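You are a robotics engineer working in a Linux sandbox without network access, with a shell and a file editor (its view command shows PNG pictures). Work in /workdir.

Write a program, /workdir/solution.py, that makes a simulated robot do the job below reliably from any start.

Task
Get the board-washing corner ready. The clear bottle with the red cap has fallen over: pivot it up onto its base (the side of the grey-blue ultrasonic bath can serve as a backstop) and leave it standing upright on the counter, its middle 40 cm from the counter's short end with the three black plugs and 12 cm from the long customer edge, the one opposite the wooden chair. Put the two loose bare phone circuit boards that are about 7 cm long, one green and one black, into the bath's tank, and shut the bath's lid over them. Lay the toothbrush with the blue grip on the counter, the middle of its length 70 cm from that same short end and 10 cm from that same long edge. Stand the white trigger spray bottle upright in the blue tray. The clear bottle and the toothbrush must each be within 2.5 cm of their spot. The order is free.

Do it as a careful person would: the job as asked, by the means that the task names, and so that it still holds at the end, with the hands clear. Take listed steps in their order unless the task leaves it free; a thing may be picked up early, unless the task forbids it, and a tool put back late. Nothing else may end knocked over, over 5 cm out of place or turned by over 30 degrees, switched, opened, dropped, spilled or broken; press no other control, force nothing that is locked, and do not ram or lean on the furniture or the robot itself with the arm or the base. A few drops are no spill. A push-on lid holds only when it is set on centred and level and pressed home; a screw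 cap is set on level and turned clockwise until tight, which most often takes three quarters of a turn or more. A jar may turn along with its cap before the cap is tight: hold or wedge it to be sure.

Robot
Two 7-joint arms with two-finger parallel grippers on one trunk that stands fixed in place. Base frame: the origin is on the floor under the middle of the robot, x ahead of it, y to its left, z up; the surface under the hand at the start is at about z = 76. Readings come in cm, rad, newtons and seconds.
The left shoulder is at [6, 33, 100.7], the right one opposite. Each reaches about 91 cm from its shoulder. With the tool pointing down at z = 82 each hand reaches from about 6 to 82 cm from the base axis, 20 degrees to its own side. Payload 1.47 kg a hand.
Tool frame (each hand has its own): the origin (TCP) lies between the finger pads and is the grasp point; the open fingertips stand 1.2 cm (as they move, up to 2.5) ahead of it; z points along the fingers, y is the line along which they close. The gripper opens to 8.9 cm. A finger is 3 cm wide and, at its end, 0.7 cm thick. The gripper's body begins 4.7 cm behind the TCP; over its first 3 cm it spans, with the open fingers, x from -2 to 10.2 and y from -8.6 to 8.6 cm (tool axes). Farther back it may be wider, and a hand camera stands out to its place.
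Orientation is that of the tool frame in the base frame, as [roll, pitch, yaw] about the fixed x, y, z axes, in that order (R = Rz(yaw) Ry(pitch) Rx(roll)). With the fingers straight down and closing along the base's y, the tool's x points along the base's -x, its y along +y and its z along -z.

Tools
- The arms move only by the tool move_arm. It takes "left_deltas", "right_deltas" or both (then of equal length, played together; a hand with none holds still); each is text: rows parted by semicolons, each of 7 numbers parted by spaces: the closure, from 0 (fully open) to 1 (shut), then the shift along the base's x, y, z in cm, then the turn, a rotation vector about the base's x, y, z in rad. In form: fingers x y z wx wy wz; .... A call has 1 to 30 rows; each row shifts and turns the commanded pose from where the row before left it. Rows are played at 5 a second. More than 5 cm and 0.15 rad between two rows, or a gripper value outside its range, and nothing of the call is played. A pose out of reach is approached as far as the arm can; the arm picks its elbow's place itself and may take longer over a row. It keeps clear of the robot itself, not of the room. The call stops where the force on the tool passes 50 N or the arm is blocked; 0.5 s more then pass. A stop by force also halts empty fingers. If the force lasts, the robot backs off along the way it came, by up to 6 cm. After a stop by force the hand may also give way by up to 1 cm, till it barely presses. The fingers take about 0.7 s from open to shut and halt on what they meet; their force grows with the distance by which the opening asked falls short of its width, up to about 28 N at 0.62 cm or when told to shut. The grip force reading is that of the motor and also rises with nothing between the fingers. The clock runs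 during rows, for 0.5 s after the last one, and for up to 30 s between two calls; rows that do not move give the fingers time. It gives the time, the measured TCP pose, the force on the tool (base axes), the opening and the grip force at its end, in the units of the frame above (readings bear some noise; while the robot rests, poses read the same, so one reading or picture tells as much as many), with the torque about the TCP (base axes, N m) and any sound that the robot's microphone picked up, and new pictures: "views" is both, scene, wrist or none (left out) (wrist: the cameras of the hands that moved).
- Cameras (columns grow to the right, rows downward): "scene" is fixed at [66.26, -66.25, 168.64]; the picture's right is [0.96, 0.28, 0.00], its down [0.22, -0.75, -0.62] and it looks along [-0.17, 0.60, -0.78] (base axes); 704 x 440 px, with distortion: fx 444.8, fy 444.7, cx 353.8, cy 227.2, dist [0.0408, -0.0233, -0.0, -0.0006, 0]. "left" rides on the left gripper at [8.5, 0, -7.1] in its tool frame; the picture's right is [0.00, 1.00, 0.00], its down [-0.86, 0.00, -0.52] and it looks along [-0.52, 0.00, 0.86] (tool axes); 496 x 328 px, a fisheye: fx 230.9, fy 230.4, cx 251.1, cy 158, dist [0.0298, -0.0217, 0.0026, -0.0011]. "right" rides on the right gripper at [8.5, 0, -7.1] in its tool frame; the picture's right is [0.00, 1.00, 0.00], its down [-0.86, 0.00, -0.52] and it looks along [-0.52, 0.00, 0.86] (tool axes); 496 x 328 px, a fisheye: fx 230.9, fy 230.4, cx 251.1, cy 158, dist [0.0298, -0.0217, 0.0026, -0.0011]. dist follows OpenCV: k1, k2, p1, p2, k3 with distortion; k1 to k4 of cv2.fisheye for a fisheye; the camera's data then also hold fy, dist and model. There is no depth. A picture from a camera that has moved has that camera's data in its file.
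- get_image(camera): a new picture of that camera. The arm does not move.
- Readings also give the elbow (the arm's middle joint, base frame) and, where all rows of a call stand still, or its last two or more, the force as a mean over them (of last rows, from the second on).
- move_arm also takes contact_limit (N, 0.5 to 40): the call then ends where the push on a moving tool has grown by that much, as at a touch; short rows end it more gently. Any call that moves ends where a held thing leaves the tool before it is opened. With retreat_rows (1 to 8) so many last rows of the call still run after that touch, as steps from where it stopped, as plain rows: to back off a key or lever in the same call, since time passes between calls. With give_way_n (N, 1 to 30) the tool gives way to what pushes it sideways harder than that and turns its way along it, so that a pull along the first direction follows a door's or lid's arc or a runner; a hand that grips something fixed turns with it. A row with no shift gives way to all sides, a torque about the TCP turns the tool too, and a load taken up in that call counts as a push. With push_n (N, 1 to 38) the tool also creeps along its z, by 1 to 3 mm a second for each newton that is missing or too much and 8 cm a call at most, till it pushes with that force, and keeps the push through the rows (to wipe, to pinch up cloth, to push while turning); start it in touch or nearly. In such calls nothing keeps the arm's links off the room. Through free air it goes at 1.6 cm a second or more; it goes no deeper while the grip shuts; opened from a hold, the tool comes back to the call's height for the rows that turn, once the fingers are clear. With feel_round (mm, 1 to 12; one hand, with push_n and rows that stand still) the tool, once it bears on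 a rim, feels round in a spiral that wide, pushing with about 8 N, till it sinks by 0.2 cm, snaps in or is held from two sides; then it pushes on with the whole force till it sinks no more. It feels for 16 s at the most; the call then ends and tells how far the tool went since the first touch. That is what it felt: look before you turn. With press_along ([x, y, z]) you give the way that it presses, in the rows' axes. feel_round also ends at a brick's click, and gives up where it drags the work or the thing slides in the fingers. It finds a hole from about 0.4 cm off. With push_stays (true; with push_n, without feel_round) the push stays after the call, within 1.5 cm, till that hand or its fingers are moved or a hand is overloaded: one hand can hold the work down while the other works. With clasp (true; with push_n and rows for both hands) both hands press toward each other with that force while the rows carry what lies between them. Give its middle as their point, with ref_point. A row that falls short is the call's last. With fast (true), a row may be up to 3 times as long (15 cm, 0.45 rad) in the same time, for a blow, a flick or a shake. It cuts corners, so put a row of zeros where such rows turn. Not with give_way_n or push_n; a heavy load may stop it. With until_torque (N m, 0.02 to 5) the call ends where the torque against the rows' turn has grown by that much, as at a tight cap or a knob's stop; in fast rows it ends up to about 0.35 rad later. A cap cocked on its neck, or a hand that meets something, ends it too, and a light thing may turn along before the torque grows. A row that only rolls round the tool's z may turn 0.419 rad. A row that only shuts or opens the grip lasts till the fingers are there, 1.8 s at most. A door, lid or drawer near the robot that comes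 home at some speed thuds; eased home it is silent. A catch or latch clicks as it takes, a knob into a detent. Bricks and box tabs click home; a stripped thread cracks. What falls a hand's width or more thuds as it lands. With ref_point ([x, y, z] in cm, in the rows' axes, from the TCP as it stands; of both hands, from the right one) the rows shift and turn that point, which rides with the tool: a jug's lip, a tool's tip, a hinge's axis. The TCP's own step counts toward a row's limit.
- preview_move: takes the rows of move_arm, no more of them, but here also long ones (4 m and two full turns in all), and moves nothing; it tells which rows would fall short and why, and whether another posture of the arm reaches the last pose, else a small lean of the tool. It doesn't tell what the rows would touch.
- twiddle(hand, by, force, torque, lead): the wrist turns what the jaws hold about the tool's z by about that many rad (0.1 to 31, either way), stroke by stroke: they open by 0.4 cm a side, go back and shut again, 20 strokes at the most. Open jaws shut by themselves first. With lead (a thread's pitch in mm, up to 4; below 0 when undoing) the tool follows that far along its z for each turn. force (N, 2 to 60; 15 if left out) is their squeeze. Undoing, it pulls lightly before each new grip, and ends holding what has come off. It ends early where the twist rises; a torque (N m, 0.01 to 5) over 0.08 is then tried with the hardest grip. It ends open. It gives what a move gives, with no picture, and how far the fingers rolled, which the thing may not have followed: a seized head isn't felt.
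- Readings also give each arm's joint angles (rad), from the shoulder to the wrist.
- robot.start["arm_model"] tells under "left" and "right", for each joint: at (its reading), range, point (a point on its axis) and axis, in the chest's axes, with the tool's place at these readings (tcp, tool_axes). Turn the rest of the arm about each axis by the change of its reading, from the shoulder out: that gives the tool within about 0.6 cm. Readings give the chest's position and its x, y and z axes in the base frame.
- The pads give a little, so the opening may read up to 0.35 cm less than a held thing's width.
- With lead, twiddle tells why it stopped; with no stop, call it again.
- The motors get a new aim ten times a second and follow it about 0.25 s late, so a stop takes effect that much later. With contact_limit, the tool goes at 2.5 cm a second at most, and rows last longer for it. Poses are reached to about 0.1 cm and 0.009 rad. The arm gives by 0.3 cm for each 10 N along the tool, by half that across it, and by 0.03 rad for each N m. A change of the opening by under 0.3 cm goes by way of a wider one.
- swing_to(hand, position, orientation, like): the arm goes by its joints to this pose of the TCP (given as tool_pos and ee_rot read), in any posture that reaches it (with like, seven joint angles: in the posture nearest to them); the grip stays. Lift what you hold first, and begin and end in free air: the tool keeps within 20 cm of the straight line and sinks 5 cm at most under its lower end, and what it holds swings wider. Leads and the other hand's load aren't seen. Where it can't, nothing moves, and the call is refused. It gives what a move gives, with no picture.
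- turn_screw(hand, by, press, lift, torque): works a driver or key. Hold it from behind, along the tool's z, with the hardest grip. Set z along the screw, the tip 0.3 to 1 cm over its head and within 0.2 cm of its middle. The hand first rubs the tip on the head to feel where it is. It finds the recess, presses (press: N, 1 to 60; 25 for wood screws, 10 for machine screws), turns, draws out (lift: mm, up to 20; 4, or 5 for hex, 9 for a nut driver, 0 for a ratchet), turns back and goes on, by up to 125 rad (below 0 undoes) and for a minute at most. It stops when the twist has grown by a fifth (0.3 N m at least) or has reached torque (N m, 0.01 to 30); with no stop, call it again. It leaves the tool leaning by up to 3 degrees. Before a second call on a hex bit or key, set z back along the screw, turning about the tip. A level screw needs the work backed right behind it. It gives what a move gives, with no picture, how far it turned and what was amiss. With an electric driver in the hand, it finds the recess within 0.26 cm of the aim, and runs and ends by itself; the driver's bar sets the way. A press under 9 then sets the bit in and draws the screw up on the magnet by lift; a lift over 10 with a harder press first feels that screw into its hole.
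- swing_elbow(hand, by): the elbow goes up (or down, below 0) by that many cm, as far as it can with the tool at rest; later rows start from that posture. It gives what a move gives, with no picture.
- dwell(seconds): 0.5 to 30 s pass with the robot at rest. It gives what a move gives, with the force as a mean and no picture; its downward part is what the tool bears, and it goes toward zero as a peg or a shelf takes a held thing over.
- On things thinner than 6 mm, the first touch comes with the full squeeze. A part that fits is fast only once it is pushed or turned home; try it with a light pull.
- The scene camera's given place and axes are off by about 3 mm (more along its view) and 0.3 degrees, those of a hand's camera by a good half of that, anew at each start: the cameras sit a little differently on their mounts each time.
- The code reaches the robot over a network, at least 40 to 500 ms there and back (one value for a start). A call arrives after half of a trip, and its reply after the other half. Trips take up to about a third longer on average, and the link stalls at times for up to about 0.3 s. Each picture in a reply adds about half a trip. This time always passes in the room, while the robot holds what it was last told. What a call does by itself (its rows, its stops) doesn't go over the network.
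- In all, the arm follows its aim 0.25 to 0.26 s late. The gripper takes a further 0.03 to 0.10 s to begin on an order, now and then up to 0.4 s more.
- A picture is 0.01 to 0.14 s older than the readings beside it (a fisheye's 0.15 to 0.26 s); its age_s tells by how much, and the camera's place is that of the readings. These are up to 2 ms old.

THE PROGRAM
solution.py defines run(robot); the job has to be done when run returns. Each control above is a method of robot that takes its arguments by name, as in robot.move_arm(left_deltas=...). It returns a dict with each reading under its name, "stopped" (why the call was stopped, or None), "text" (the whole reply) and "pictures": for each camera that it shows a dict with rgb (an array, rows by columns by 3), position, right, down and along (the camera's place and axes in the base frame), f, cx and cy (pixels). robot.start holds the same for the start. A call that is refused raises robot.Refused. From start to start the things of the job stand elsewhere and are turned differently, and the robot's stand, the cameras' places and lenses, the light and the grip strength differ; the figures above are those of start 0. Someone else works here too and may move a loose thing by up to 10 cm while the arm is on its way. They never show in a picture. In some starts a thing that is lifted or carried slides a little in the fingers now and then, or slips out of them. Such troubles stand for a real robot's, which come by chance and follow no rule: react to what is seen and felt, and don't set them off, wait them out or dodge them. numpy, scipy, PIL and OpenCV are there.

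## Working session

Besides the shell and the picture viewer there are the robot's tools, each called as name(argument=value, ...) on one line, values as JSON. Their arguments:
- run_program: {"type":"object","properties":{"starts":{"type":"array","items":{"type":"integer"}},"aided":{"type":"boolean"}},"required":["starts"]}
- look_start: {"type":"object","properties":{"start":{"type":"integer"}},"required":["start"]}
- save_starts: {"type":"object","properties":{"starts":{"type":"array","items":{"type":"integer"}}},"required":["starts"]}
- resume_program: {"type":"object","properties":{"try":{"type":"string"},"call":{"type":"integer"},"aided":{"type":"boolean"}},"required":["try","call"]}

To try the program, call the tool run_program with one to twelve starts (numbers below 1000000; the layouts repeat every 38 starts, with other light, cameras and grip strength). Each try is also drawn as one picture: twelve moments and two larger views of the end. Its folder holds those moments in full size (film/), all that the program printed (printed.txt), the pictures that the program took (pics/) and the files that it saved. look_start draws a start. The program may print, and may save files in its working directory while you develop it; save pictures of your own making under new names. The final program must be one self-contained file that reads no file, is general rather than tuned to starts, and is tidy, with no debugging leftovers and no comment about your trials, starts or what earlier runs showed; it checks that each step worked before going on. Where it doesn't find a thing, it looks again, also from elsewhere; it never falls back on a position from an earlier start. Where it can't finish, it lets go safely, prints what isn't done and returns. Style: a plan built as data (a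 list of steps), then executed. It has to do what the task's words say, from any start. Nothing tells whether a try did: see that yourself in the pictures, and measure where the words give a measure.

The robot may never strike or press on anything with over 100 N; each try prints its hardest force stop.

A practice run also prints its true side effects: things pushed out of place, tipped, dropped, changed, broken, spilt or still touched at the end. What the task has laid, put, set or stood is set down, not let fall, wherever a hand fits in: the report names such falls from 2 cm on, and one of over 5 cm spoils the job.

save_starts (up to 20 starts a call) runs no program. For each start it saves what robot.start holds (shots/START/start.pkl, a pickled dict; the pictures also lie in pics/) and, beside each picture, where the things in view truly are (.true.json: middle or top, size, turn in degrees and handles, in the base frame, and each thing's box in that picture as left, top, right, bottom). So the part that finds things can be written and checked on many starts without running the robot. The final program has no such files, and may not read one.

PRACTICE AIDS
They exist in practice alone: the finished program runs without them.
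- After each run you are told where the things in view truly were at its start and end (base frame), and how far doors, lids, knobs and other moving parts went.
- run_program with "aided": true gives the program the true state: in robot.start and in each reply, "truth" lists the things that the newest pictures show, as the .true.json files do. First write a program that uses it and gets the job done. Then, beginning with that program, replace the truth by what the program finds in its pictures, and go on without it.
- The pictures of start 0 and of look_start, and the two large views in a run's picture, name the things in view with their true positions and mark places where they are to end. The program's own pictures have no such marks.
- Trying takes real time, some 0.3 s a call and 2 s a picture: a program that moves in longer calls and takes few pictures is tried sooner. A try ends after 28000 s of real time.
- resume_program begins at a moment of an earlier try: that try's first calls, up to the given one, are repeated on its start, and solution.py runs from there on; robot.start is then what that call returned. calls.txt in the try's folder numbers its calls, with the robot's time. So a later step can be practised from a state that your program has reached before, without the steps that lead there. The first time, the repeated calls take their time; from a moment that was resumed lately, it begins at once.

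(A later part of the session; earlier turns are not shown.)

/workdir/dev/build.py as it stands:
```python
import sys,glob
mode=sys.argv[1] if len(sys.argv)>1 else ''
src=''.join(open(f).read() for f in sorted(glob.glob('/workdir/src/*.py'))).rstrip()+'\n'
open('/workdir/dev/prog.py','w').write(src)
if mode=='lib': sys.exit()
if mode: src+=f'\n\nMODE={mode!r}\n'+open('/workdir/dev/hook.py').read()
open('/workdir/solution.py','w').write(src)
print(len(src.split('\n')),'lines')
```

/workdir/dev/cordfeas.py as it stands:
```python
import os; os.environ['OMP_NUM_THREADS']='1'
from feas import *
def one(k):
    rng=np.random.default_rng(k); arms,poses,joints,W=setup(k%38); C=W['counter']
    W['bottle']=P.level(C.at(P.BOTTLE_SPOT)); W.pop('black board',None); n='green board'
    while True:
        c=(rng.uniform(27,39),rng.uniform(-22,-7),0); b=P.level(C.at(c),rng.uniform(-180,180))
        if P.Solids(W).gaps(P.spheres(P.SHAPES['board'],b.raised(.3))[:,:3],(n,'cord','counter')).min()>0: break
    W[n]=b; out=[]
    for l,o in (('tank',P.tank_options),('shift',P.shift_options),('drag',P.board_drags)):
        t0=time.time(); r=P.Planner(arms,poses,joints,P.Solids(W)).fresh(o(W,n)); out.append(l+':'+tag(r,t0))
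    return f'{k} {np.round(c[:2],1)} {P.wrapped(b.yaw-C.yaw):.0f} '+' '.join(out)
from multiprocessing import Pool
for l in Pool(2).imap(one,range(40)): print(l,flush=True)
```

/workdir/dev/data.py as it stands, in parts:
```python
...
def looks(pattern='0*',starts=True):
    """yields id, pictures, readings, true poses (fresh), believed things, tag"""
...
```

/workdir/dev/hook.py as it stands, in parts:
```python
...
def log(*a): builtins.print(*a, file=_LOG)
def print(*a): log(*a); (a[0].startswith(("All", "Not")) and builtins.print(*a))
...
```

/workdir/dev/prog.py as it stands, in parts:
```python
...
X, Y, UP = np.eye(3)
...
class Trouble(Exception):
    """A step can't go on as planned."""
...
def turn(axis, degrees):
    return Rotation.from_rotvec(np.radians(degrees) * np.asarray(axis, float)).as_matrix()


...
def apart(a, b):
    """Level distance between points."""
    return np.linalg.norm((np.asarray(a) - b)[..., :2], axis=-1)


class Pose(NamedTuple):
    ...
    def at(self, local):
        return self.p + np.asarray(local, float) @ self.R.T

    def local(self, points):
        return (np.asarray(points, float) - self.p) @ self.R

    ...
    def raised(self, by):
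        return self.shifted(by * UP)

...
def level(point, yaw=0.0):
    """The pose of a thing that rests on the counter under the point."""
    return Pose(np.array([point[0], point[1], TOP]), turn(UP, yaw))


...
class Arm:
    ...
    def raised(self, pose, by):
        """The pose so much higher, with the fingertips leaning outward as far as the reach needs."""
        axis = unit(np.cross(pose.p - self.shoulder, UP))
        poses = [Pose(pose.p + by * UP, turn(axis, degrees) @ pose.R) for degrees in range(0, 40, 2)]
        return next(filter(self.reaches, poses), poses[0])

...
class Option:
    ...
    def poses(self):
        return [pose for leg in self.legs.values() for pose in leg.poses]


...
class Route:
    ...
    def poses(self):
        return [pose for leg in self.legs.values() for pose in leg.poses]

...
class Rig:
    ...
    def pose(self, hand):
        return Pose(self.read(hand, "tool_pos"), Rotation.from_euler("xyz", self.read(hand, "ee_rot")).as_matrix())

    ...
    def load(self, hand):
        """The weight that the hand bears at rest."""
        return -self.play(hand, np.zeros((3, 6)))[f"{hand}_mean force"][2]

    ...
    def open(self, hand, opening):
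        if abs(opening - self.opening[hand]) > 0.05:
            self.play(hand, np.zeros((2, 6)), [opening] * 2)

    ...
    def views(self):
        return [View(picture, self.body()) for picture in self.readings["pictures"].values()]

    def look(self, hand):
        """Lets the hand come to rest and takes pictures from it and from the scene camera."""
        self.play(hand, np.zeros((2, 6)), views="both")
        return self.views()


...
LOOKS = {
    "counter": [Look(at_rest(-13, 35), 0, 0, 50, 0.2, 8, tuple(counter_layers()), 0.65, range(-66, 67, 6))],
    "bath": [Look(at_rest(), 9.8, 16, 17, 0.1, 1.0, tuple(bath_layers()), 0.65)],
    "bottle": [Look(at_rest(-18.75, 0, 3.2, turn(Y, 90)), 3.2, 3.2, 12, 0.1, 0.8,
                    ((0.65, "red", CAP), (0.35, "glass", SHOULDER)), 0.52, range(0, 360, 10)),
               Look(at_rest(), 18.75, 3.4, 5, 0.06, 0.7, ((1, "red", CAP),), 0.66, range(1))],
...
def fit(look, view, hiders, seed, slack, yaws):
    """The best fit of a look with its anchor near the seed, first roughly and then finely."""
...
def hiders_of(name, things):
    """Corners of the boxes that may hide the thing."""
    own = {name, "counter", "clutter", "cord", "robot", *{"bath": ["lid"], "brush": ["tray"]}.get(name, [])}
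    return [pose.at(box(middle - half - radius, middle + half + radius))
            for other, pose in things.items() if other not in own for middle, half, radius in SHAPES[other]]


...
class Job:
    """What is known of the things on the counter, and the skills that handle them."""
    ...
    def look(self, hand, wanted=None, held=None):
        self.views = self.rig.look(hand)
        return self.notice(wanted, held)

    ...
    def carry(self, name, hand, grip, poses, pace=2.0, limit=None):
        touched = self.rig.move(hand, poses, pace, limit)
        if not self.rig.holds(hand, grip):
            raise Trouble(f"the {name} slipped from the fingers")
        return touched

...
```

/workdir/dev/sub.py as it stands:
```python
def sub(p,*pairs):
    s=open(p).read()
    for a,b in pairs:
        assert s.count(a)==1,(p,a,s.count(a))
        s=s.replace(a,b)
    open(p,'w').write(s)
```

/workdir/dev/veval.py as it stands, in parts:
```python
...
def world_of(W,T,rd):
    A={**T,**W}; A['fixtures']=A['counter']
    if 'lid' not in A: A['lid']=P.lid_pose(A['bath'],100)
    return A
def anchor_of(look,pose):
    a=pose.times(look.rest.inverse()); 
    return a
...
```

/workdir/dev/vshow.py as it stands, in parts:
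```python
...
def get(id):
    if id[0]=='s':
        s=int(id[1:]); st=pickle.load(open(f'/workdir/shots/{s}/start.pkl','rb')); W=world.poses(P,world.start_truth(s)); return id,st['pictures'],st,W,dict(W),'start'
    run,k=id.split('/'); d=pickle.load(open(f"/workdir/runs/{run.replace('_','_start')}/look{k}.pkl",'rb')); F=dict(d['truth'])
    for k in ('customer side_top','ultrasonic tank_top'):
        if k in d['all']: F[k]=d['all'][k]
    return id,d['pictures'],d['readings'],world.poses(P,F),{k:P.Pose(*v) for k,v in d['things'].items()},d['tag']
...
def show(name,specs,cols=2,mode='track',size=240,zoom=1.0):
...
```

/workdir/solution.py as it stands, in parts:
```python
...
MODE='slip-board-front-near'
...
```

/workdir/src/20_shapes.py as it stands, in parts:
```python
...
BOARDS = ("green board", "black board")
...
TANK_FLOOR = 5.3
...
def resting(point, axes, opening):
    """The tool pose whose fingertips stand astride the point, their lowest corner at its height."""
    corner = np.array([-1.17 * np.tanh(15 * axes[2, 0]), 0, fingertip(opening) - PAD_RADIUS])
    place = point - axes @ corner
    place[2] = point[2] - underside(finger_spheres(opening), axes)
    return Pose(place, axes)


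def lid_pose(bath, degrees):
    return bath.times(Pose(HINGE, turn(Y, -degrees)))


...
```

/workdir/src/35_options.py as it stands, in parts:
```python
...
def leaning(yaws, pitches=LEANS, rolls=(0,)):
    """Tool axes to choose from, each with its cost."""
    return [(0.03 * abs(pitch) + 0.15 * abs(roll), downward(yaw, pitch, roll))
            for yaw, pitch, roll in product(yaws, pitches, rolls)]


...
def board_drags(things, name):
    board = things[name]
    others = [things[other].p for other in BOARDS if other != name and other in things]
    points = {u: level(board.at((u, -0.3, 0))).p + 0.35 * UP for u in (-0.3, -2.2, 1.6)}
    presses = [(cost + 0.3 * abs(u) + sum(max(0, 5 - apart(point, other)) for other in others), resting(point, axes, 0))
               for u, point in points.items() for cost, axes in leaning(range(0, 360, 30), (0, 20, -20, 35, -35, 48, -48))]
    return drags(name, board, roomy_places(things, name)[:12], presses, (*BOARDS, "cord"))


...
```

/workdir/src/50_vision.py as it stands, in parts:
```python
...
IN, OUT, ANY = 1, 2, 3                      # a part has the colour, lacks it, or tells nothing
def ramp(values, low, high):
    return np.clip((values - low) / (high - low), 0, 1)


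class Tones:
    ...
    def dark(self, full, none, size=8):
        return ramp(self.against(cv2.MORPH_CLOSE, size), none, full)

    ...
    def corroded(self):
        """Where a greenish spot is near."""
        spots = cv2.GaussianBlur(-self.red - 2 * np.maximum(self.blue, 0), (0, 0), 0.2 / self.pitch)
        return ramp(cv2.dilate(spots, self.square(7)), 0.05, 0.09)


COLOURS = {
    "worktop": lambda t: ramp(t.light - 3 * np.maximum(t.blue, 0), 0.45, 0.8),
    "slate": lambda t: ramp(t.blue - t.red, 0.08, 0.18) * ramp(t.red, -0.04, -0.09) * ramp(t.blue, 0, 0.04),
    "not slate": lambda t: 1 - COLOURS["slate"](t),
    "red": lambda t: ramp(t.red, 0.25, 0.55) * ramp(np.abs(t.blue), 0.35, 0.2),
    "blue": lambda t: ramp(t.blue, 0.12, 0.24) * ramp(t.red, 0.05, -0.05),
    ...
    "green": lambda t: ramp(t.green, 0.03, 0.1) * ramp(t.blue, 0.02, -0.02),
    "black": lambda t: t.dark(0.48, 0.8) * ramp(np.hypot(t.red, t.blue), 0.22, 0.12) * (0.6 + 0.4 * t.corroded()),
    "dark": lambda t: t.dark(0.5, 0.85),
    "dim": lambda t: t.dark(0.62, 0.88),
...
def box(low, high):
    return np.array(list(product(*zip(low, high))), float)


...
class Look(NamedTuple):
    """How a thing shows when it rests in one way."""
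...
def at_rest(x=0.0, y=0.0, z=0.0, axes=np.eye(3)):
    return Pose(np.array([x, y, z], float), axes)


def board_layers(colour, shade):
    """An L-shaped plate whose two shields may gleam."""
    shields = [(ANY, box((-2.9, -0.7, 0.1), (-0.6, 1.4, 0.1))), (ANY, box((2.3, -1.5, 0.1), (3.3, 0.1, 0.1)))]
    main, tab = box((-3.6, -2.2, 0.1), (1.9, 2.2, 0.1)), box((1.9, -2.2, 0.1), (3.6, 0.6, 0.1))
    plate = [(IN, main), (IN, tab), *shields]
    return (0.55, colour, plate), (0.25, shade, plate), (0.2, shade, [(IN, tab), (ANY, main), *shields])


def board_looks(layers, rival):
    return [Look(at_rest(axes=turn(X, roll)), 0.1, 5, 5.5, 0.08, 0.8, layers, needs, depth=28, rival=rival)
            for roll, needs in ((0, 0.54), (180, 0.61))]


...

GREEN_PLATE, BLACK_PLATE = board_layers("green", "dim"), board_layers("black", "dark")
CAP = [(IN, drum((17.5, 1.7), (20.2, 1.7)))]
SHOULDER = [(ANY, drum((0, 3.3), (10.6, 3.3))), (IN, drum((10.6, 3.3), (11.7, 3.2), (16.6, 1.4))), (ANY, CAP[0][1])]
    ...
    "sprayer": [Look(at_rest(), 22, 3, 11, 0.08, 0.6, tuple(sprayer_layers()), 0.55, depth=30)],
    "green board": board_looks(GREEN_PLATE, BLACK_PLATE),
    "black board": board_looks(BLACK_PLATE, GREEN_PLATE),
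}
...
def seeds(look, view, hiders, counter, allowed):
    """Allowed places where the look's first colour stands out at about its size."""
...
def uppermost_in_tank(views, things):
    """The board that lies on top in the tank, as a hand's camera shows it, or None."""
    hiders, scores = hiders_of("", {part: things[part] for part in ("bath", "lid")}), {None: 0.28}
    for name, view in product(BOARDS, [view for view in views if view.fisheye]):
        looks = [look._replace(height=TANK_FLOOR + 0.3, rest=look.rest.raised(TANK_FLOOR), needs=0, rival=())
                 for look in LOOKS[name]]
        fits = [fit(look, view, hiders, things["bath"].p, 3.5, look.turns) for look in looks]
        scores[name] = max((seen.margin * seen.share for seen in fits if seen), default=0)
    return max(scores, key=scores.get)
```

```bash
cd /workdir && sed -i "s/A={\*\*T,\*\*W}; A\['fixtures'\]=A\['counter'\]/A={**T,**W}; A['fixtures']=A['cord']=A['counter']/" dev/veval.py && OMP_NUM_THREADS=1 python3 - <<'E'
import sys; sys.path.insert(0,'dev')
from vshow import *
np.set_printoptions(precision=2,suppress=True)
show('black board',[f'034_246/{k} {c}' for k,c in ((19,'h'),(21,'h'),(22,'h'),(23,'h'),(25,'h'),(21,'s'))],2,'track',200)
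# all face-down black sightings
import glob
n=0
for id,pics,rd,W,T,tag in looks('0[123]*',False):
    b=W.get('black board')
    if b is None or b.R[2,2]>0 or b.p[2]>77 or 'counter' not in W: continue
    A=world_of(W,T,rd); H=P.hiders_of('black board',A); look=P.LOOKS['black board'][1]; a=anchor_of(look,b)
    for k,v in views(id,pics,rd).items():
        if k=='scene': continue
        s=P.fit(look,v,H,a.p,1.0,[a.yaw])
        if s and s.share>.6 and s.doubt<1.3: print(id,np.round(s[1:],2),end='; '); n+=1
    if n>60: break
E
```

```text
015_105/20 [0.04 1.   0.79]; 015_105/21 [0.06 1.   0.46]; 034_241/17 [0.14 1.   0.8 ]; 034_241/18 [0.06 1.   0.47]; 034_246/19 [-0.02  0.98  0.83]; 034_246/20 [-0.01  0.99  0.79]; 034_246/21 [-0.02  0.95  0.93]; 034_246/22 [-0.05  0.96  0.91]; 034_246/23 [-0.06  0.96  1.06]; 034_246/29 [0.   0.96 0.8 ]; 034_246/34 [-0.04  0.96  0.92]; 034_246/35 [-0.12  0.96  0.85]; 034_246/36 [-0.04  0.96  0.94]; 034_246/37 [-0.05  0.96  0.91]; 034_246/38 [-0.07  0.96  1.05]; 034_246/44 [0.01 0.96 0.8 ]; 034_246/45 [-0.03  0.96  0.92]; 034_246/46 [-0.13  0.96  0.85]; 034_246/47 [-0.    0.95  0.94]; 034_246/48 [-0.05  0.96  0.9 ]; 034_246/49 [-0.05  0.96  1.06]; 034_246/55 [0.01 0.96 0.8 ]; 034_246/57 [-0.04  0.96  0.92]; 034_246/58 [-0.13  0.96  0.85]; 034_246/59 [-0.03  0.95  0.94]; 034_246/60 [-0.04  0.96  0.91]; 034_246/61 [-0.06  0.96  1.06]; 034_246/67 [0.03 0.96 0.8 ]; 034_246/68 [-0.04  0.96  0.92]; 034_246/69 [-0.13  0.96  0.85]; 034_246/70 [-0.03  0.95  0.94]; 034_246/71 [-0.04  0.96  0.91]; 034_246/72 [-0.12  0.83  1.05]; 034_246/78 [0.   0.96 0.8 ]; 
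```

View /workdir/v/a.png

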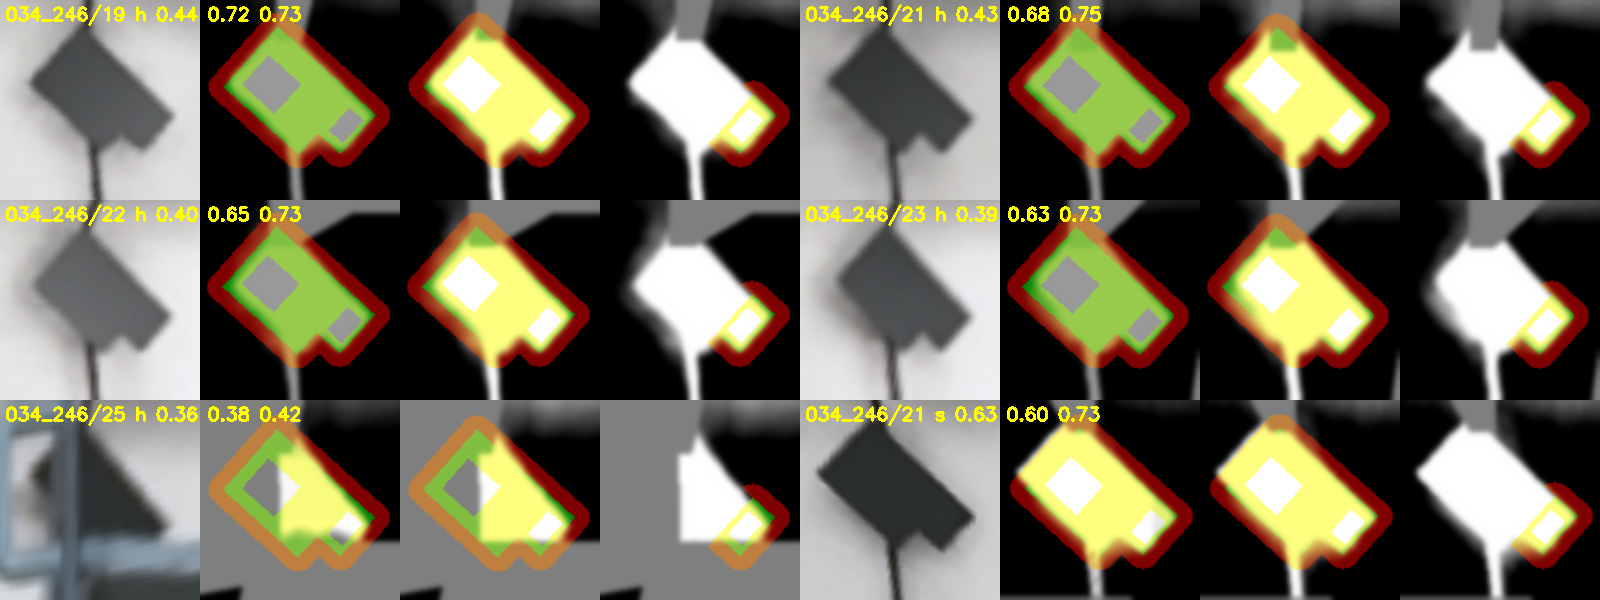

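```bash
cd /workdir && python3 - <<'E'
import sys; sys.path.insert(0,'dev')
from sub import sub
sub('src/50_vision.py',
('''    "black": lambda t: t.dark(0.48, 0.8) * ramp(np.hypot(t.red, t.blue), 0.22, 0.12) * (0.6 + 0.4 * t.corroded()),
''','''    "black": lambda t: t.dark(0.48, 0.8) * ramp(np.hypot(t.red, t.blue), 0.22, 0.12),
    "corroded black": lambda t: COLOURS["black"](t) * (0.6 + 0.4 * t.corroded()),
'''),
('''def board_layers(colour, shade):
    """An L-shaped plate whose two shields may gleam."""
    shields = [(ANY, box((-2.9, -0.7, 0.1), (-0.6, 1.4, 0.1))), (ANY, box((2.3, -1.5, 0.1), (3.3, 0.1, 0.1)))]
    main,''','''def board_layers(colour, shade, shields=()):
    """An L-shaped plate; the shields on its face may gleam."""
    main,'''),
('''def board_looks(layers, rival):
    return [Look(at_rest(axes=turn(X, roll)), 0.1, 5, 5.5, 0.08, 0.8, layers, needs, depth=28, rival=rival)
            for roll, needs in ((0, 0.54), (180, 0.61))]
''','''def board_looks(sides, rivals):
    """A board lies face up or, after a fall, maybe face down."""
    return [Look(at_rest(axes=turn(X, roll)), 0.1, 5, 5.5, 0.08, 0.8, layers, needs, depth=28, rival=rival)
            for roll, needs, layers, rival in zip((0, 180), (0.54, 0.66), sides, rivals)]
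'''),
('''GREEN_PLATE, BLACK_PLATE = board_layers("green", "dim"), board_layers("black", "dark")
''','''SHIELDS = [(ANY, box((-2.9, -0.7, 0.1), (-0.6, 1.4, 0.1))), (ANY, box((2.3, -1.5, 0.1), (3.3, 0.1, 0.1)))]
GREEN_SIDES = board_layers("green", "dim", SHIELDS), board_layers("green", "dim")
BLACK_SIDES = board_layers("corroded black", "dark", SHIELDS), board_layers("black", "dark")
'''),
('''board_looks(GREEN_PLATE, BLACK_PLATE)''','''board_looks(GREEN_SIDES, BLACK_SIDES)'''),
('''board_looks(BLACK_PLATE, GREEN_PLATE)''','''board_looks(BLACK_SIDES, GREEN_SIDES)'''))
E
python3 dev/build.py lib; cat dev/tank.py; cat > dev/backs.py <<'E'
"""face-down boards: true margins; and what the face-down look finds elsewhere"""
import os; os.environ['OMP_NUM_THREADS']=os.environ['OPENBLAS_NUM_THREADS']='1'
from veval import *
def one(item):
    id,pics,rd,W,T,tag=item; out=[]
    if 'counter' not in W: return out
    A=world_of(W,T,rd)
    for k,v in views(id,pics,rd).items():
        for name in P.BOARDS:
            H=P.hiders_of(name,A); look=P.LOOKS[name][1]; b=W.get(name)
            if b is not None and b.R[2,2]<0 and b.p[2]<77:
                a=anchor_of(look,b); s=P.fit(look,v,H,a.p,1.0,[a.yaw])
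                if s and s.share>.6 and s.doubt<3: out.append(('true',name,k[0]=='s',round(s.margin,2),round(s.share,2),round(s.doubt,1),id))
            for seed in P.seeds(look,v,H,A['counter'],lambda p:(A['counter'].local(p)[...,0]<45)&(A['counter'].local(p)[...,1]>-70)):
                s=P.fit(look,v,H,seed,look.size/2+1,look.turns)
                if not(s and s.share>.6 and s.doubt<3 and s.margin>-.08): continue
                t=b if b is not None else A.get(name)
                on=t is not None and P.apart(t.p,s.pose.p)<3
                if on and (b is None or b.R[2,2]<0 or b.p[2]>77): continue
                if on:
                    f=P.fit(P.LOOKS[name][0],v,H,seed,look.size/2+1,look.turns)
                    out.append(('flip',name,k[0]=='s',round(s.margin-max(0,f.margin if f else 0),2),round(s.share,2),round(s.doubt,1),id,round(s.margin,2)))
                else: out.append(('false',name,k[0]=='s',round(s.margin,2),round(s.share,2),round(s.doubt,1),id,tuple(np.round(A['counter'].local(s.pose.p)[:2]).astype(int).tolist())))
    return out
if __name__=='__main__':
    from multiprocessing import Pool
    down=lambda W:any(n in W and W[n].R[2,2]<0 and W[n].p[2]<77 for n in P.BOARDS)
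    items=[x for i,x in enumerate(looks('03[34]*')) if i%int(sys.argv[1])==0 or (down(x[3]) and i%2==0)]
    print(len(items),flush=True)
    R=sum(Pool(2).map(one,items,4),[]); pickle.dump(R,open('/tmp/backs.pkl','wb'))
    for name in P.BOARDS:
        for sc in (False,True):
            t=[r[3] for r in R if r[:3]==('true',name,sc)]
            print(name,'scene' if sc else 'hand',len(t),t and np.percentile(t,[0,10,50,90]).round(2))
        for kind in ('flip','false'):
            print(' ',kind,*[' '.join(map(str,r[2:]))+';' for r in sorted([r for r in R if r[:2]==(kind,name)],key=lambda r:-r[3])[:14]])
E
cd dev && time python3 backs.py 5 | sed 's/np.float[0-9]*//g'
```

```text
import sys; sys.path.insert(0,'/workdir/dev')
from data import *; import cv2; from mont import mont
from veval import world_of
pat=sys.argv[1]
seen=set()
for id,pics,rd,W,T,tag in looks(pat,False):
    if 'bath' not in W: continue
    for h in P.HANDS:
        if h not in pics: continue
        loc=W['bath'].local(pics[h]['position'])
        if np.hypot(*loc[:2])<16 and loc[2]>22 and rd[h+'_grip_width']>8:
            A=world_of(W,T,rd); V=views(id,pics,rd); v=V[h]
            if A['lid'].R[0,0]>0.5: continue
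            ins={n[0]:float(round(W[n].p[2],2)) for n in P.BOARDS if n in W and W[n].p[2]>80}
            key=(id.split('/')[0],str(ins),round(loc[2]/4))
            if key in seen: continue
            seen.add(key)
            bath=T.get('bath',A['bath']); th={'bath':bath,'lid':P.lid_pose(bath,100)}
            out=[]
            for n in P.BOARDS:
                lk=[look._replace(rest=look.rest.raised(P.TANK_FLOOR), height=P.TANK_FLOOR + 0.3, needs=0,rival=()) for look in P.LOOKS[n]]
                S=[P.fit(l,v,P.hiders_of(n,th),bath.p,3.5,l.turns) for l in lk]
                s=max(S,key=lambda s:s.margin); r=P.find_in_tank(n,list(V.values()),th)
                out.append('%s q%.2f sh%.2f %s'%(n[0],s.margin,s.share,'FOUND %.2f'%r.margin if r else '-'))
            print(id,np.round(loc),ins,*out)
265
green board hand 43 [-0.12  0.04  0.11  0.14]
green board scene 61 [0.07 0.08 0.09 0.1 ]
  flip True -0.11 0.7 2.5 033_223/13 -0.08; False -0.13 0.88 3.0 034_228/03 0.07; False -0.13 0.88 3.0 034_228/03 0.07; False -0.15 1.0 2.4 034_245/03 -0.03; False -0.15 1.0 2.4 034_245/03 -0.03; True -0.16 0.64 2.2 033_215/04 -0.02; False -0.16 0.63 0.7 034_230/13 0.1; False -0.16 0.63 0.7 034_230/13 0.1; False -0.16 1.0 2.6 034_243/03 0.01; False -0.16 1.0 2.6 034_243/03 0.01; True -0.17 0.85 2.9 033_224/00 -0.05; False -0.17 0.86 0.5 034_247/11 -0.08; False -0.17 0.86 0.5 034_247/11 -0.07; True -0.18 0.65 2.2 033_215/04 -0.02;
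  false
black board hand 24 [-0.08 -0.03  0.1   0.12]
black board scene 37 [0.   0.01 0.01 0.02]
  flip False -0.04 0.95 2.4 033_220/03 0.09; False -0.04 0.82 0.9 034_234/05 -0.0; False -0.08 0.91 1.2 033_214/05 -0.06; True -0.08 0.75 2.4 034_232/12 -0.05; True -0.09 1.0 1.5 034_240/05 -0.08; True -0.09 1.0 1.5 034_240/05 -0.08; True -0.09 1.0 1.5 034_240/05 -0.08; True -0.1 1.0 1.5 034_240/00 -0.07; False -0.13 1.0 2.7 034_237/03 -0.02; False -0.14 1.0 2.6 033_223/03 0.0; True -0.14 1.0 2.3 034_246/06 0.02; False -0.14 1.0 0.5 034_247/06 -0.06; False -0.15 1.0 1.9 s10 0.0; False -0.16 1.0 1.6 033_218/00 0.03;
  false False 0.11 0.87 1.0 033_215/09 (31, -65); False 0.11 0.87 1.0 033_215/09 (31, -65); False 0.11 0.66 1.2 034_240/15 (31, -65); False 0.11 0.91 0.9 034_241/33 (31, -65); False 0.11 0.91 0.9 034_241/33 (31, -65); False 0.08 1.0 1.6 034_228/28 (31, -64); False 0.08 1.0 1.6 034_246/43 (31, -64); False 0.08 1.0 1.6 034_246/43 (31, -64); False 0.08 1.0 1.6 034_246/66 (31, -64); False 0.08 1.0 1.6 034_246/77 (31, -64); True 0.07 1.0 1.8 s15 (31, -64); False 0.07 1.0 1.6 033_220/28 (31, -64); False 0.07 1.0 1.2 033_223/03 (31, -64); False 0.07 1.0 1.2 033_224/25 (31, -64);
real	4m48.846s
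user	9m23.564s
sys	0m1.207s
```

```bash
cd /workdir && python3 - <<'E' | sed 's/np.float[0-9]*//g'
import pickle
R=pickle.load(open('/tmp/backs.pkl','rb'))
print(*[r[1:] for r in sorted([r for r in R if r[0]=='false' and r[-1][1]>-58],key=lambda r:-r[3])[:20]],sep='\n')
print(*[r[1:] for r in sorted([r for r in R if r[0]=='true' and not r[2]],key=lambda r:r[3])[:16]],sep='\n')
E
```

```text
('black board', False, (0.03), (1.0), (1.0), '034_232/27', (42, -51))
('black board', False, (0.03), (1.0), (1.0), '034_232/27', (42, -51))
('black board', False, (0.02), (0.71), (1.7), '034_247/01', (43, -52))
('black board', False, (0.01), (1.0), (1.0), '034_241/32', (42, -51))
('black board', False, (0.01), (0.67), (1.8), '034_246/01', (42, -51))
('black board', False, (-0.0), (0.96), (1.7), 's10', (42, -52))
('black board', False, (-0.0), (0.96), (1.8), 's10', (42, -52))
('black board', False, (-0.02), (0.96), (1.6), 's0', (42, -51))
('black board', False, (-0.02), (0.97), (1.6), 's5', (42, -51))
('black board', False, (-0.02), (0.98), (1.7), 's15', (43, -52))
('black board', False, (-0.02), (0.94), (1.2), '034_228/33', (43, -52))
('black board', False, (-0.02), (0.95), (1.6), '034_234/00', (43, -52))
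('black board', False, (-0.02), (0.89), (0.8), '034_237/26', (42, -52))
('black board', False, (-0.02), (0.82), (1.1), '034_246/19', (43, -45))
('black board', False, (-0.03), (1.0), (1.6), 's25', (43, -51))
('black board', False, (-0.04), (0.8), (1.6), '033_226/01', (43, -52))
('black board', False, (-0.04), (0.93), (1.1), '034_237/18', (42, -51))
('black board', False, (-0.04), (0.93), (1.1), '034_237/18', (42, -51))
('black board', False, (-0.04), (0.99), (1.0), '034_243/08', (41, -51))
('black board', False, (-0.05), (0.94), (1.6), '033_214/00', (43, -51))
('green board', False, (-0.12), (0.97), (0.6), '034_241/16')
('black board', False, (-0.08), (0.68), (1.8), '034_246/39')
('black board', False, (-0.08), (0.67), (1.8), '034_246/73')
('black board', False, (-0.03), (0.97), (0.8), '034_246/69')
('black board', False, (-0.02), (0.97), (0.8), '034_246/35')
('black board', False, (-0.02), (0.97), (0.8), '034_246/46')
('green board', False, (0.02), (0.99), (0.5), '034_241/18')
('green board', False, (0.02), (0.78), (1.2), '034_241/33')
('green board', False, (0.03), (0.93), (2.1), '034_241/26')
('green board', False, (0.04), (0.93), (2.1), '034_241/101')
('green board', False, (0.04), (0.92), (2.1), '034_241/52')
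('green board', False, (0.04), (0.93), (2.1), '034_241/90')
('green board', False, (0.06), (0.68), (1.3), '034_241/58')
('black board', False, (0.06), (0.97), (0.8), '034_246/29')
('black board', False, (0.06), (0.97), (0.8), '034_246/55')
('green board', False, (0.07), (0.97), (1.3), '034_241/10')
```

```bash
cd /workdir && sed -i 's/(0.54, 0.66)/(0.54, 0.61)/' src/50_vision.py && python3 dev/build.py lib && cat > dev/tank.py <<'E'
import os; os.environ['OMP_NUM_THREADS']=os.environ['OPENBLAS_NUM_THREADS']='1'
from veval import *
def one(item):
    id,pics,rd,W,T,tag,h=item
    A=world_of(W,T,rd); v=views(id,pics,rd)[h]
    ins=sorted((W[n].p[2],n[0],'v' if W[n].R[2,2]<0 else '^') for n in P.BOARDS if n in W and W[n].p[2]>80)
    bath=T.get('bath',A['bath']); H=P.hiders_of('',{'bath':bath,'lid':P.lid_pose(bath,100)}); out=[]
    for n in P.BOARDS:
        lk=[look._replace(rest=look.rest.raised(P.TANK_FLOOR), height=P.TANK_FLOOR + 0.3, needs=0,rival=()) for look in P.LOOKS[n]]
        out+=[s.margin*s.share if s else 0 for s in (P.fit(l,v,H,bath.p,3.5,l.turns) for l in lk)]
    return ''.join(a+b for _,a,b in ins),id,np.round(out,2)
if __name__=='__main__':
    items=[];seen=set()
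    for it in looks(sys.argv[1],False):
        id,pics,rd,W,T,tag=it
        if 'bath' not in W or 'counter' not in W: continue
        for h in P.HANDS:
            if h not in pics: continue
            loc=W['bath'].local(rd[h+'_tool_pos'])
            if np.hypot(*loc[:2])<2 and abs(loc[2]-27)<1 and rd[h+'_grip_width']>8.7 and world_of(W,T,rd)['lid'].R[0,0]<0.5:
                key=(id.split('/')[0],sum(n in W and W[n].p[2]>80 for n in P.BOARDS))
                if key not in seen: seen.add(key); items.append((*it,h))
    from multiprocessing import Pool
    for k,id,o in sorted(Pool(2).map(one,items),key=lambda r:r[:2]): print('%-5s'%k,id,o)
E
cd dev && time python3 tank.py '0[13]*'
```

```text
      034_241/15 [-0.02  0.    0.02  0.27]
b^    015_90/115 [0.24 0.24 0.56 0.39]
b^    034_232/24 [0.09 0.06 0.32 0.3 ]
b^    034_237/15 [0.08 0.12 0.41 0.35]
b^    034_241/104 [0.2  0.24 0.52 0.38]
b^g^  013_10/22 [0.45 0.36 0.18 0.24]
b^g^  015_108/45 [0.43 0.42 0.28 0.33]
b^g^  015_87/32 [0.57 0.41 0.25 0.24]
b^g^  016_125/19 [0.55 0.38 0.26 0.26]
b^g^  019_158/19 [0.56 0.37 0.2  0.22]
b^g^  019_159/23 [0.61 0.45 0.25 0.29]
b^g^  033_220/22 [0.61 0.47 0.2  0.23]
b^g^  033_223/23 [0.56 0.37 0.2  0.21]
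b^g^  034_232/44 [0.5  0.35 0.21 0.19]
b^g^  034_247/36 [0.57 0.41 0.25 0.26]
b^gv  015_84/22 [0.51 0.64 0.27 0.24]
b^gv  034_237/35 [0.49 0.62 0.29 0.27]
g^    034_228/29 [0.62 0.45 0.48 0.29]
g^    034_230/36 [0.54 0.36 0.4  0.12]
g^b^  013_0/22 [0.22 0.25 0.56 0.42]
g^b^  015_111/36 [0.19 0.12 0.42 0.34]
g^b^  015_77/23 [0.18 0.18 0.39 0.41]
g^b^  015_79/25 [0.22 0.14 0.38 0.37]
g^b^  015_81/28 [0.19 0.21 0.4  0.35]
g^b^  015_94/20 [0.21 0.18 0.29 0.31]
g^b^  016_115/23 [0.18 0.17 0.44 0.45]
g^b^  016_117/18 [0.16 0.14 0.4  0.37]
g^b^  016_132/20 [0.12 0.14 0.26 0.28]
g^b^  016_136/21 [0.23 0.22 0.36 0.42]
g^b^  016_146/21 [0.2  0.26 0.38 0.38]
g^b^  019_164/40 [0.19 0.16 0.42 0.39]
g^b^  019_165/19 [0.2  0.19 0.45 0.28]
g^b^  033_211/17 [0.18 0.23 0.42 0.45]
g^b^  033_213/18 [0.25 0.25 0.48 0.39]
g^b^  033_214/15 [0.25 0.21 0.53 0.41]
g^b^  033_215/21 [0.23 0.15 0.5  0.42]
g^b^  033_217/28 [0.16 0.19 0.31 0.35]
g^b^  033_218/16 [0.22 0.26 0.4  0.42]
g^b^  033_221/26 [0.23 0.25 0.38 0.41]
g^b^  033_224/18 [0.19 0.12 0.39 0.26]
g^b^  033_226/15 [0.1  0.05 0.47 0.39]
g^b^  033_227/16 [0.17 0.19 0.32 0.36]
g^b^  034_228/43 [0.2  0.14 0.4  0.42]
g^b^  034_229/20 [0.26 0.24 0.37 0.35]
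g^b^  034_230/43 [0.14 0.17 0.39 0.33]
g^b^  034_240/33 [0.19 0.12 0.44 0.38]
g^b^  034_243/32 [0.29 0.13 0.58 0.39]
gv    034_234/22 [0.57 0.72 0.15 0.26]
gv    034_246/29 [0.56 0.75 0.29 0.39]
gvb^  015_98/36 [0.11 0.16 0.27 0.29]
gvb^  034_234/29 [0.36 0.38 0.36 0.34]
gvb^  034_245/22 [0.26 0.22 0.34 0.29]
real	0m19.946s
user	0m22.961s
sys	0m2.365s
```

```bash
cd /workdir && python3 - <<'E'
import sys; sys.path.insert(0,'dev')
from sub import sub
sub('src/50_vision.py',
('''    """The board that lies on top in the tank, as a hand's camera shows it, or None."""''',
 '''    """The board that lies on top in the tank, or None; the gleaming steel allows only a faint fit."""'''),
('''{None: 0.28}''','''{None: 0}'''),
('''rest=look.rest.raised(TANK_FLOOR), needs=0, rival=())''','''rest=look.rest.raised(TANK_FLOOR), needs=look.needs - 0.3, rival=())'''))
sub('src/35_options.py',
('''    points = {u: level(board.at((u, -0.3, 0))).p + 0.35 * UP for u in (-0.3, -2.2, 1.6)}
    presses = [(cost + 0.3 * abs(u) + sum(max(0, 5 - apart(point, other)) for other in others), resting(point, axes, 0))
               for u, point in points.items() for cost, axes in leaning(range(0, 360, 30), (0, 20, -20, 35, -35, 48, -48))]
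''','''    points = [(0.3 * abs(u) + extra, level(board.at((u, -0.3, 0))).p + height * UP)
              for u in (-0.3, -2.2, 1.6) for extra, height in ((0, 0.35), (3, 0.9))]     # it may lie on the cord
    presses = [(cost + extra + sum(max(0, 5 - apart(point, other)) for other in others), resting(point, axes, 0))
               for extra, point in points for cost, axes in leaning(range(0, 360, 30), (0, 20, -20, 35, -35, 48, -48))]
'''))
sub('dev/cordfeas.py',("    W[n]=b; out=[]","    if k<2: c,y=(((30.1,-10.4,0),141),((32.9,-12.5,0),-42))[k]; b=P.level(C.at(c),y)\n    W[n]=b; out=[]"))
E
python3 dev/build.py lib && cd dev && python3 cordfeas.py | grep -n 'drag:--\|^[01] '
```

```text
1:0 [ 30.1 -10.4] 141 tank:--(0) shift:--(0) drag:L35 c0.5(1)
2:1 [ 32.9 -12.5] -42 tank:--(0) shift:--(0) drag:L19 c0.4(0)
6:5 [36.7 -9.9] 6 tank:--(0) shift:--(0) drag:--(0)
26:25 [ 38.9 -10.2] -136 tank:--(0) shift:--(0) drag:--(0)
```

```bash
cd /workdir && cat >> dev/hook.py <<'E'
if MODE.startswith('cord'):
    _bring2 = Job.bring
    _D = dict(done=set(), rng=None)
    def bring(self, name, route, grip, trail):
        if name in BOARDS and name not in _D['done'] and route.legs['lift'].poses[0].p[2] > 95:
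            _D['done'].add(name); rig, hand = self.rig, route.hand
            rng = _D['rng'] = _D['rng'] or np.random.default_rng(int(abs(self.things[name].p[:2] @ (977, 131))))
            up = route.legs['lift'].poses[0]; c = (rng.uniform(29, 34), rng.uniform(-16, -12), 0); at = self.things['counter'].at(c)
            log('  INJECT', name, 'over', np.round(c, 1))
            goal = Pose(np.array([*at[:2], up.p[2]]), turn(UP, rng.uniform(-30, 30)) @ up.R)
            self.carry(name, hand, grip, [up, goal, goal.raised(-5)])
            shut = rig.opening[hand]; rig.open(hand, 7.8); rig.open(hand, shut)
            raise Trouble('injected drop')
        return _bring2(self, name, route, grip, trail)
    Job.bring = bring
E
python3 dev/build.py cord-front
```

```text
1995 lines
```

run_program(starts=[248,249,250,251,252,253], aided=true)

```text
start 248: the program ran to its end; ended at 515 s after 210 calls; force stops 0; side effects: none; picture: runs/035_start248/film.png
truly, at the start (base frame, cm): bath fluid bottle middle [57.5, 19.8, 79.5], turned 90.0 degrees; customer side top [52.5, -28.0, 76.0], turned 90.0 degrees; corroded green phone board middle [58.2, 20.2, 76.1], turned 167.0 degrees; ultrasonic tank top [73.5, 20.0, 81.3], turned 90.0 degrees; corroded black phone board middle [56.3, 27.4, 76.1], turned -163.0 degrees; bath lid middle [67.2, 20.0, 91.7], turned to 100.0 degrees (shut 0.0, open 100.0); board brush middle [77.5, -15.0, 76.8], turned 82.0 degrees; alcohol spray middle [52.9, -49.6, 89.5], turned -175.0 degrees; blue parts tray top [61.5, -3.3, 76.3], turned -96.0 degrees; lid middle [48.3, 19.9, 79.5], turned 90.0 degrees
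truly, at the end (base frame, cm): bath fluid bottle middle [52.5, 11.7, 85.9], turned 5.0 degrees; customer side top [52.5, -28.0, 76.0], turned 90.0 degrees; ultrasonic tank top [73.5, 20.0, 81.3], turned 90.0 degrees; bath lid middle [74.0, 20.0, 86.3], turned to -0.0 degrees (shut 0.0, open 100.0); board brush middle [77.5, -15.0, 76.8], turned 82.0 degrees; alcohol spray middle [52.9, -49.6, 89.5], turned -175.0 degrees; blue parts tray top [61.5, -3.3, 76.3], turned -96.0 degrees; alcohol spray trigger middle [56.5, -49.3, 98.5], turned to -0.0 degrees (shut 0.0, open 20.0)
truly, parts that move: bath lid turns from 0 (shut) to 100 (open) degrees: 100 at the start, -0 to 100 on the way, -0 at the end; alcohol spray trigger turns from 0 (shut) to 20 (open) degrees: -0 at the start, -0 to -0 on the way, -0 at the end; bath start key slides from 0 (shut) to 2 (open) mm: -0 at the start, -0 to -0 on the way, -0 at the end; warmer key slides from 0 (shut) to 2 (open) mm: -0 at the start, -0 to -0 on the way, -0 at the end
All steps are done.

start 249: the program ran to its end; ended at 430 s after 155 calls; force stops 0; side effects: wet board was dropped, not set down; wet board was dropped, not set down; picture: runs/035_start249/film.png
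truly, at the start (base frame, cm): bath fluid bottle middle [57.8, 19.9, 79.2], turned 90.0 degrees; customer side top [52.5, -28.0, 76.0], turned 90.0 degrees; corroded green phone board middle [62.0, 33.3, 76.1], turned 155.0 degrees; ultrasonic tank top [73.5, 20.0, 81.3], turned 90.0 degrees; corroded black phone board middle [48.9, 41.8, 76.1], turned -164.0 degrees; bath lid middle [67.2, 20.0, 91.7], turned to 100.0 degrees (shut 0.0, open 100.0); board brush middle [77.5, -15.0, 76.8], turned 82.0 degrees; alcohol spray middle [51.1, -41.3, 89.5], turned 115.0 degrees; blue parts tray top [62.0, -18.0, 76.3], turned 86.0 degrees; lid middle [48.6, 19.9, 79.1], turned 90.0 degrees; alcohol spray trigger middle [52.6, -44.7, 98.5], turned to -0.0 degrees (shut 0.0, open 20.0); ultrasonic bath middle [73.5, 17.2, 80.9], turned 90.0 degrees; ultrasonic bath plug middle [72.0, 45.9, 87.5], turned 0.0 degrees
truly, at the end (base frame, cm): bath fluid bottle middle [52.0, 11.5, 85.9], turned 4.0 degrees; customer side top [52.5, -28.0, 76.0], turned 90.0 degrees; corroded green phone board middle [68.6, 23.5, 81.5], turned 120.0 degrees; ultrasonic tank top [68.3, 22.8, 81.3], turned 119.0 degrees; corroded black phone board middle [76.5, 37.0, 76.1], turned -100.0 degrees; bath lid middle [62.8, 19.9, 91.7], turned to 99.3 degrees (shut 0.0, open 100.0); board brush middle [77.5, -15.0, 76.8], turned 82.0 degrees; alcohol spray middle [51.1, -41.3, 89.5], turned 115.0 degrees; blue parts tray top [62.0, -18.0, 76.3], turned 86.0 degrees; alcohol spray trigger middle [52.6, -44.7, 98.5], turned to -0.0 degrees (shut 0.0, open 20.0)
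truly, parts that move: bath lid turns from 0 (shut) to 100 (open) degrees: 100 at the start, 99.3 to 100 on the way, 99.3 at the end; alcohol spray trigger turns from 0 (shut) to 20 (open) degrees: -0 at the start, -0 to -0 on the way, -0 at the end; bath start key slides from 0 (shut) to 2 (open) mm: -0 at the start, -0 to -0 on the way, -0 at the end; warmer key slides from 0 (shut) to 2 (open) mm: -0 at the start, -0 to -0 on the way, -0 at the end
Not done: put the green board into the tank; put the black board into the tank; shut the lid

start 250: the program ran to its end; ended at 798 s after 309 calls; force stops 0; side effects: wet board was dropped, not set down; picture: runs/035_start250/film.png
truly, at the start (base frame, cm): bath fluid bottle middle [57.8, 14.9, 79.2], turned 90.0 degrees; customer side top [52.5, -33.0, 76.0], turned 90.0 degrees; corroded green phone board middle [53.3, 27.3, 76.1], turned -39.0 degrees; ultrasonic tank top [73.5, 15.0, 81.3], turned 90.0 degrees; corroded black phone board middle [64.5, 26.8, 76.1], turned -93.0 degrees; bath lid middle [67.2, 15.0, 91.7], turned to 100.0 degrees (shut 0.0, open 100.0); board brush middle [77.5, -20.0, 76.8], turned 82.0 degrees; alcohol spray middle [63.1, -67.7, 89.5], turned 128.0 degrees; blue parts tray top [60.8, -25.3, 76.3], turned -100.0 degrees; blue parts tray middle [60.8, -25.3, 76.8], turned -100.0 degrees; lid middle [48.6, 14.9, 79.1], turned 90.0 degrees; black phone battery middle [71.0, -17.5, 76.3], turned 86.0 degrees; blue phone battery middle [71.5, -7.5, 76.3], turned 104.0 degrees; white phone battery middle [72.5, -25.0, 76.3], turned 98.0 degrees
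truly, at the end (base frame, cm): bath fluid bottle middle [52.5, 6.7, 85.9], turned -159.0 degrees; customer side top [52.5, -33.0, 76.0], turned 90.0 degrees; bath lid middle [74.0, 15.0, 86.3], turned to -0.0 degrees (shut 0.0, open 100.0); board brush middle [77.5, -20.0, 76.8], turned 82.0 degrees; alcohol spray middle [63.1, -67.7, 89.5], turned 128.0 degrees; blue parts tray top [60.8, -25.3, 76.3], turned -100.0 degrees
truly, parts that move: bath lid turns from 0 (shut) to 100 (open) degrees: 100 at the start, -0 to 100 on the way, -0 at the end; bath start key slides from 0 (shut) to 2 (open) mm: -0 at the start, -0 to -0 on the way, -0 at the end; alcohol spray trigger turns from 0 (shut) to 20 (open) degrees: -0 at the start, -0 to -0 on the way, -0 at the end; warmer key slides from 0 (shut) to 2 (open) mm: -0 at the start, -0 to -0 on the way, -0 at the end
All steps are done.

start 251: the program ran to its end; ended at 538 s after 204 calls; force stops 0; side effects: none; picture: runs/035_start251/film.png
truly, at the start (base frame, cm): bath fluid bottle middle [52.7, 19.8, 79.2], turned 90.0 degrees; customer side top [47.5, -28.0, 76.0], turned 90.0 degrees; corroded green phone board middle [45.3, 19.8, 76.1], turned -159.0 degrees; ultrasonic tank top [68.6, 20.0, 81.3], turned 90.0 degrees; corroded black phone board middle [55.0, 28.0, 76.1], turned -80.0 degrees; bath lid middle [62.3, 20.1, 91.7], turned to 99.7 degrees (shut 0.0, open 100.0); board brush middle [72.5, -15.0, 76.8], turned 82.0 degrees; alcohol spray middle [40.8, -70.5, 89.5], turned 140.0 degrees; blue parts tray top [53.9, -23.4, 76.3], turned -92.0 degrees; lid middle [43.6, 19.8, 79.1], turned 90.0 degrees; blue parts tray middle [53.9, -23.4, 76.8], turned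 -92.0 degrees; ultrasonic bath middle [68.6, 17.3, 80.9], turned 90.0 degrees; bath start key middle [71.2, 9.3, 83.1], slid to -0.0 (shut 0.0, open 0.2); ultrasonic bath plug middle [67.0, 45.9, 87.5], turned 0.0 degrees
truly, at the end (base frame, cm): bath fluid bottle middle [47.3, 11.8, 85.9], turned -155.0 degrees; customer side top [47.5, -28.0, 76.0], turned 90.0 degrees; bath lid middle [69.1, 20.0, 86.3], turned to -0.0 degrees (shut 0.0, open 100.0); board brush middle [72.5, -15.0, 76.8], turned 82.0 degrees; alcohol spray middle [40.8, -70.5, 89.5], turned 140.0 degrees; blue parts tray top [53.9, -23.4, 76.3], turned -92.0 degrees; alcohol spray trigger middle [43.6, -72.9, 98.5], turned to -0.0 degrees (shut 0.0, open 20.0)
truly, parts that move: bath lid turns from 0 (shut) to 100 (open) degrees: 99.7 at the start, -0 to 99.7 on the way, -0 at the end; bath start key slides from 0 (shut) to 2 (open) mm: -0 at the start, -0 to -0 on the way, -0 at the end; alcohol spray trigger turns from 0 (shut) to 20 (open) degrees: -0 at the start, -0 to -0 on the way, -0 at the end; warmer key slides from 0 (shut) to 2 (open) mm: -0 at the start, -0 to -0 on the way, -0 at the end
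All steps are done.

start 252: the program ran to its end; ended at 1732 s after 604 calls; force stops 0; side effects: none; picture: runs/035_start252/film.png
truly, at the start (base frame, cm): bath fluid bottle middle [52.8, 19.9, 79.2], turned 90.0 degrees; customer side top [47.5, -28.0, 76.0], turned 90.0 degrees; corroded green phone board middle [43.8, 27.7, 76.1], turned -136.0 degrees; ultrasonic tank top [68.5, 20.0, 81.3], turned 90.0 degrees; corroded black phone board middle [47.4, 40.8, 76.1], turned -91.0 degrees; bath lid middle [62.2, 20.0, 91.7], turned to 100.0 degrees (shut 0.0, open 100.0); board brush middle [72.5, -15.0, 76.8], turned 82.0 degrees; alcohol spray middle [45.6, -72.1, 89.5], turned 140.0 degrees; blue parts tray top [57.0, -12.0, 76.3], turned 90.0 degrees; lid middle [43.6, 19.9, 79.1], turned 90.0 degrees; ultrasonic bath plug middle [67.0, 45.9, 87.5], turned 0.0 degrees; ultrasonic bath middle [68.5, 17.3, 80.9], turned 90.0 degrees; bath start key middle [71.1, 9.3, 83.1], slid to -0.0 (shut 0.0, open 0.2); blue parts tray middle [57.0, -12.0, 76.8], turned 90.0 degrees; ultrasonic bath cord middle [67.4, 38.7, 78.0]
truly, at the end (base frame, cm): bath fluid bottle middle [47.4, 11.9, 85.9], turned 4.0 degrees; customer side top [47.5, -28.0, 76.0], turned 90.0 degrees; corroded green phone board middle [67.1, 40.3, 76.8], turned 134.0 degrees; ultrasonic tank top [68.5, 20.0, 81.3], turned 90.0 degrees; corroded black phone board middle [65.9, 38.2, 76.8], turned -164.0 degrees; bath lid middle [62.2, 20.0, 91.7], turned to 100.0 degrees (shut 0.0, open 100.0); board brush middle [72.5, -15.0, 76.8], turned 82.0 degrees; alcohol spray middle [45.6, -72.1, 89.5], turned 140.0 degrees; blue parts tray top [57.0, -12.0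, 76.3], turned 90.0 degrees; alcohol spray trigger middle [48.4, -74.5, 98.5], turned to -0.0 degrees (shut 0.0, open 20.0)
truly, parts that move: bath lid turns from 0 (shut) to 100 (open) degrees: 100 at the start, 100 to 100 on the way, 100 at the end; bath start key slides from 0 (shut) to 2 (open) mm: -0 at the start, -0 to -0 on the way, -0 at the end; alcohol spray trigger turns from 0 (shut) to 20 (open) degrees: -0 at the start, -0 to -0 on the way, -0 at the end
Not done: put the green board into the tank; put the black board into the tank; shut the lid

start 253: the program ran to its end; ended at 721 s after 272 calls; force stops 0; side effects: none; picture: runs/035_start253/film.png
truly, at the start (base frame, cm): bath fluid bottle middle [57.6, 20.3, 79.3], turned 87.0 degrees; customer side top [52.5, -23.0, 76.0], turned 90.0 degrees; corroded green phone board middle [53.1, 31.7, 76.1], turned -117.0 degrees; ultrasonic tank top [73.5, 25.0, 81.3], turned 90.0 degrees; corroded black phone board middle [60.4, 26.2, 76.1], turned -115.0 degrees; bath lid middle [67.2, 25.0, 91.7], turned to 100.0 degrees (shut 0.0, open 100.0); board brush middle [77.5, -10.0, 76.8], turned 82.0 degrees; alcohol spray middle [46.6, -64.5, 89.5], turned -75.0 degrees; blue parts tray top [62.0, -7.0, 76.3], turned 90.0 degrees; lid middle [48.4, 20.7, 79.3], turned 87.0 degrees
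truly, at the end (base frame, cm): bath fluid bottle middle [52.3, 16.8, 85.9], turned 119.0 degrees; customer side top [52.5, -23.0, 76.0], turned 90.0 degrees; ultrasonic tank top [73.5, 25.0, 81.3], turned 90.0 degrees; bath lid middle [74.0, 25.0, 86.3], turned to -0.0 degrees (shut 0.0, open 100.0); board brush middle [77.5, -10.0, 76.8], turned 82.0 degrees; alcohol spray middle [46.6, -64.5, 89.5], turned -75.0 degrees; blue parts tray top [62.0, -7.0, 76.3], turned 90.0 degrees; alcohol spray trigger middle [45.7, -60.9, 98.5], turned to -0.0 degrees (shut 0.0, open 20.0)
truly, parts that move: bath lid turns from 0 (shut) to 100 (open) degrees: 100 at the start, -0 to 100 on the way, -0 at the end; alcohol spray trigger turns from 0 (shut) to 20 (open) degrees: -0 at the start, -0 to -0 on the way, -0 at the end; bath start key slides from 0 (shut) to 2 (open) mm: -0 at the start, -0 to -0 on the way, -0 at the end; warmer key slides from 0 (shut) to 2 (open) mm: -0 at the start, -0 to -0 on the way, -0 at the end
All steps are done.
```

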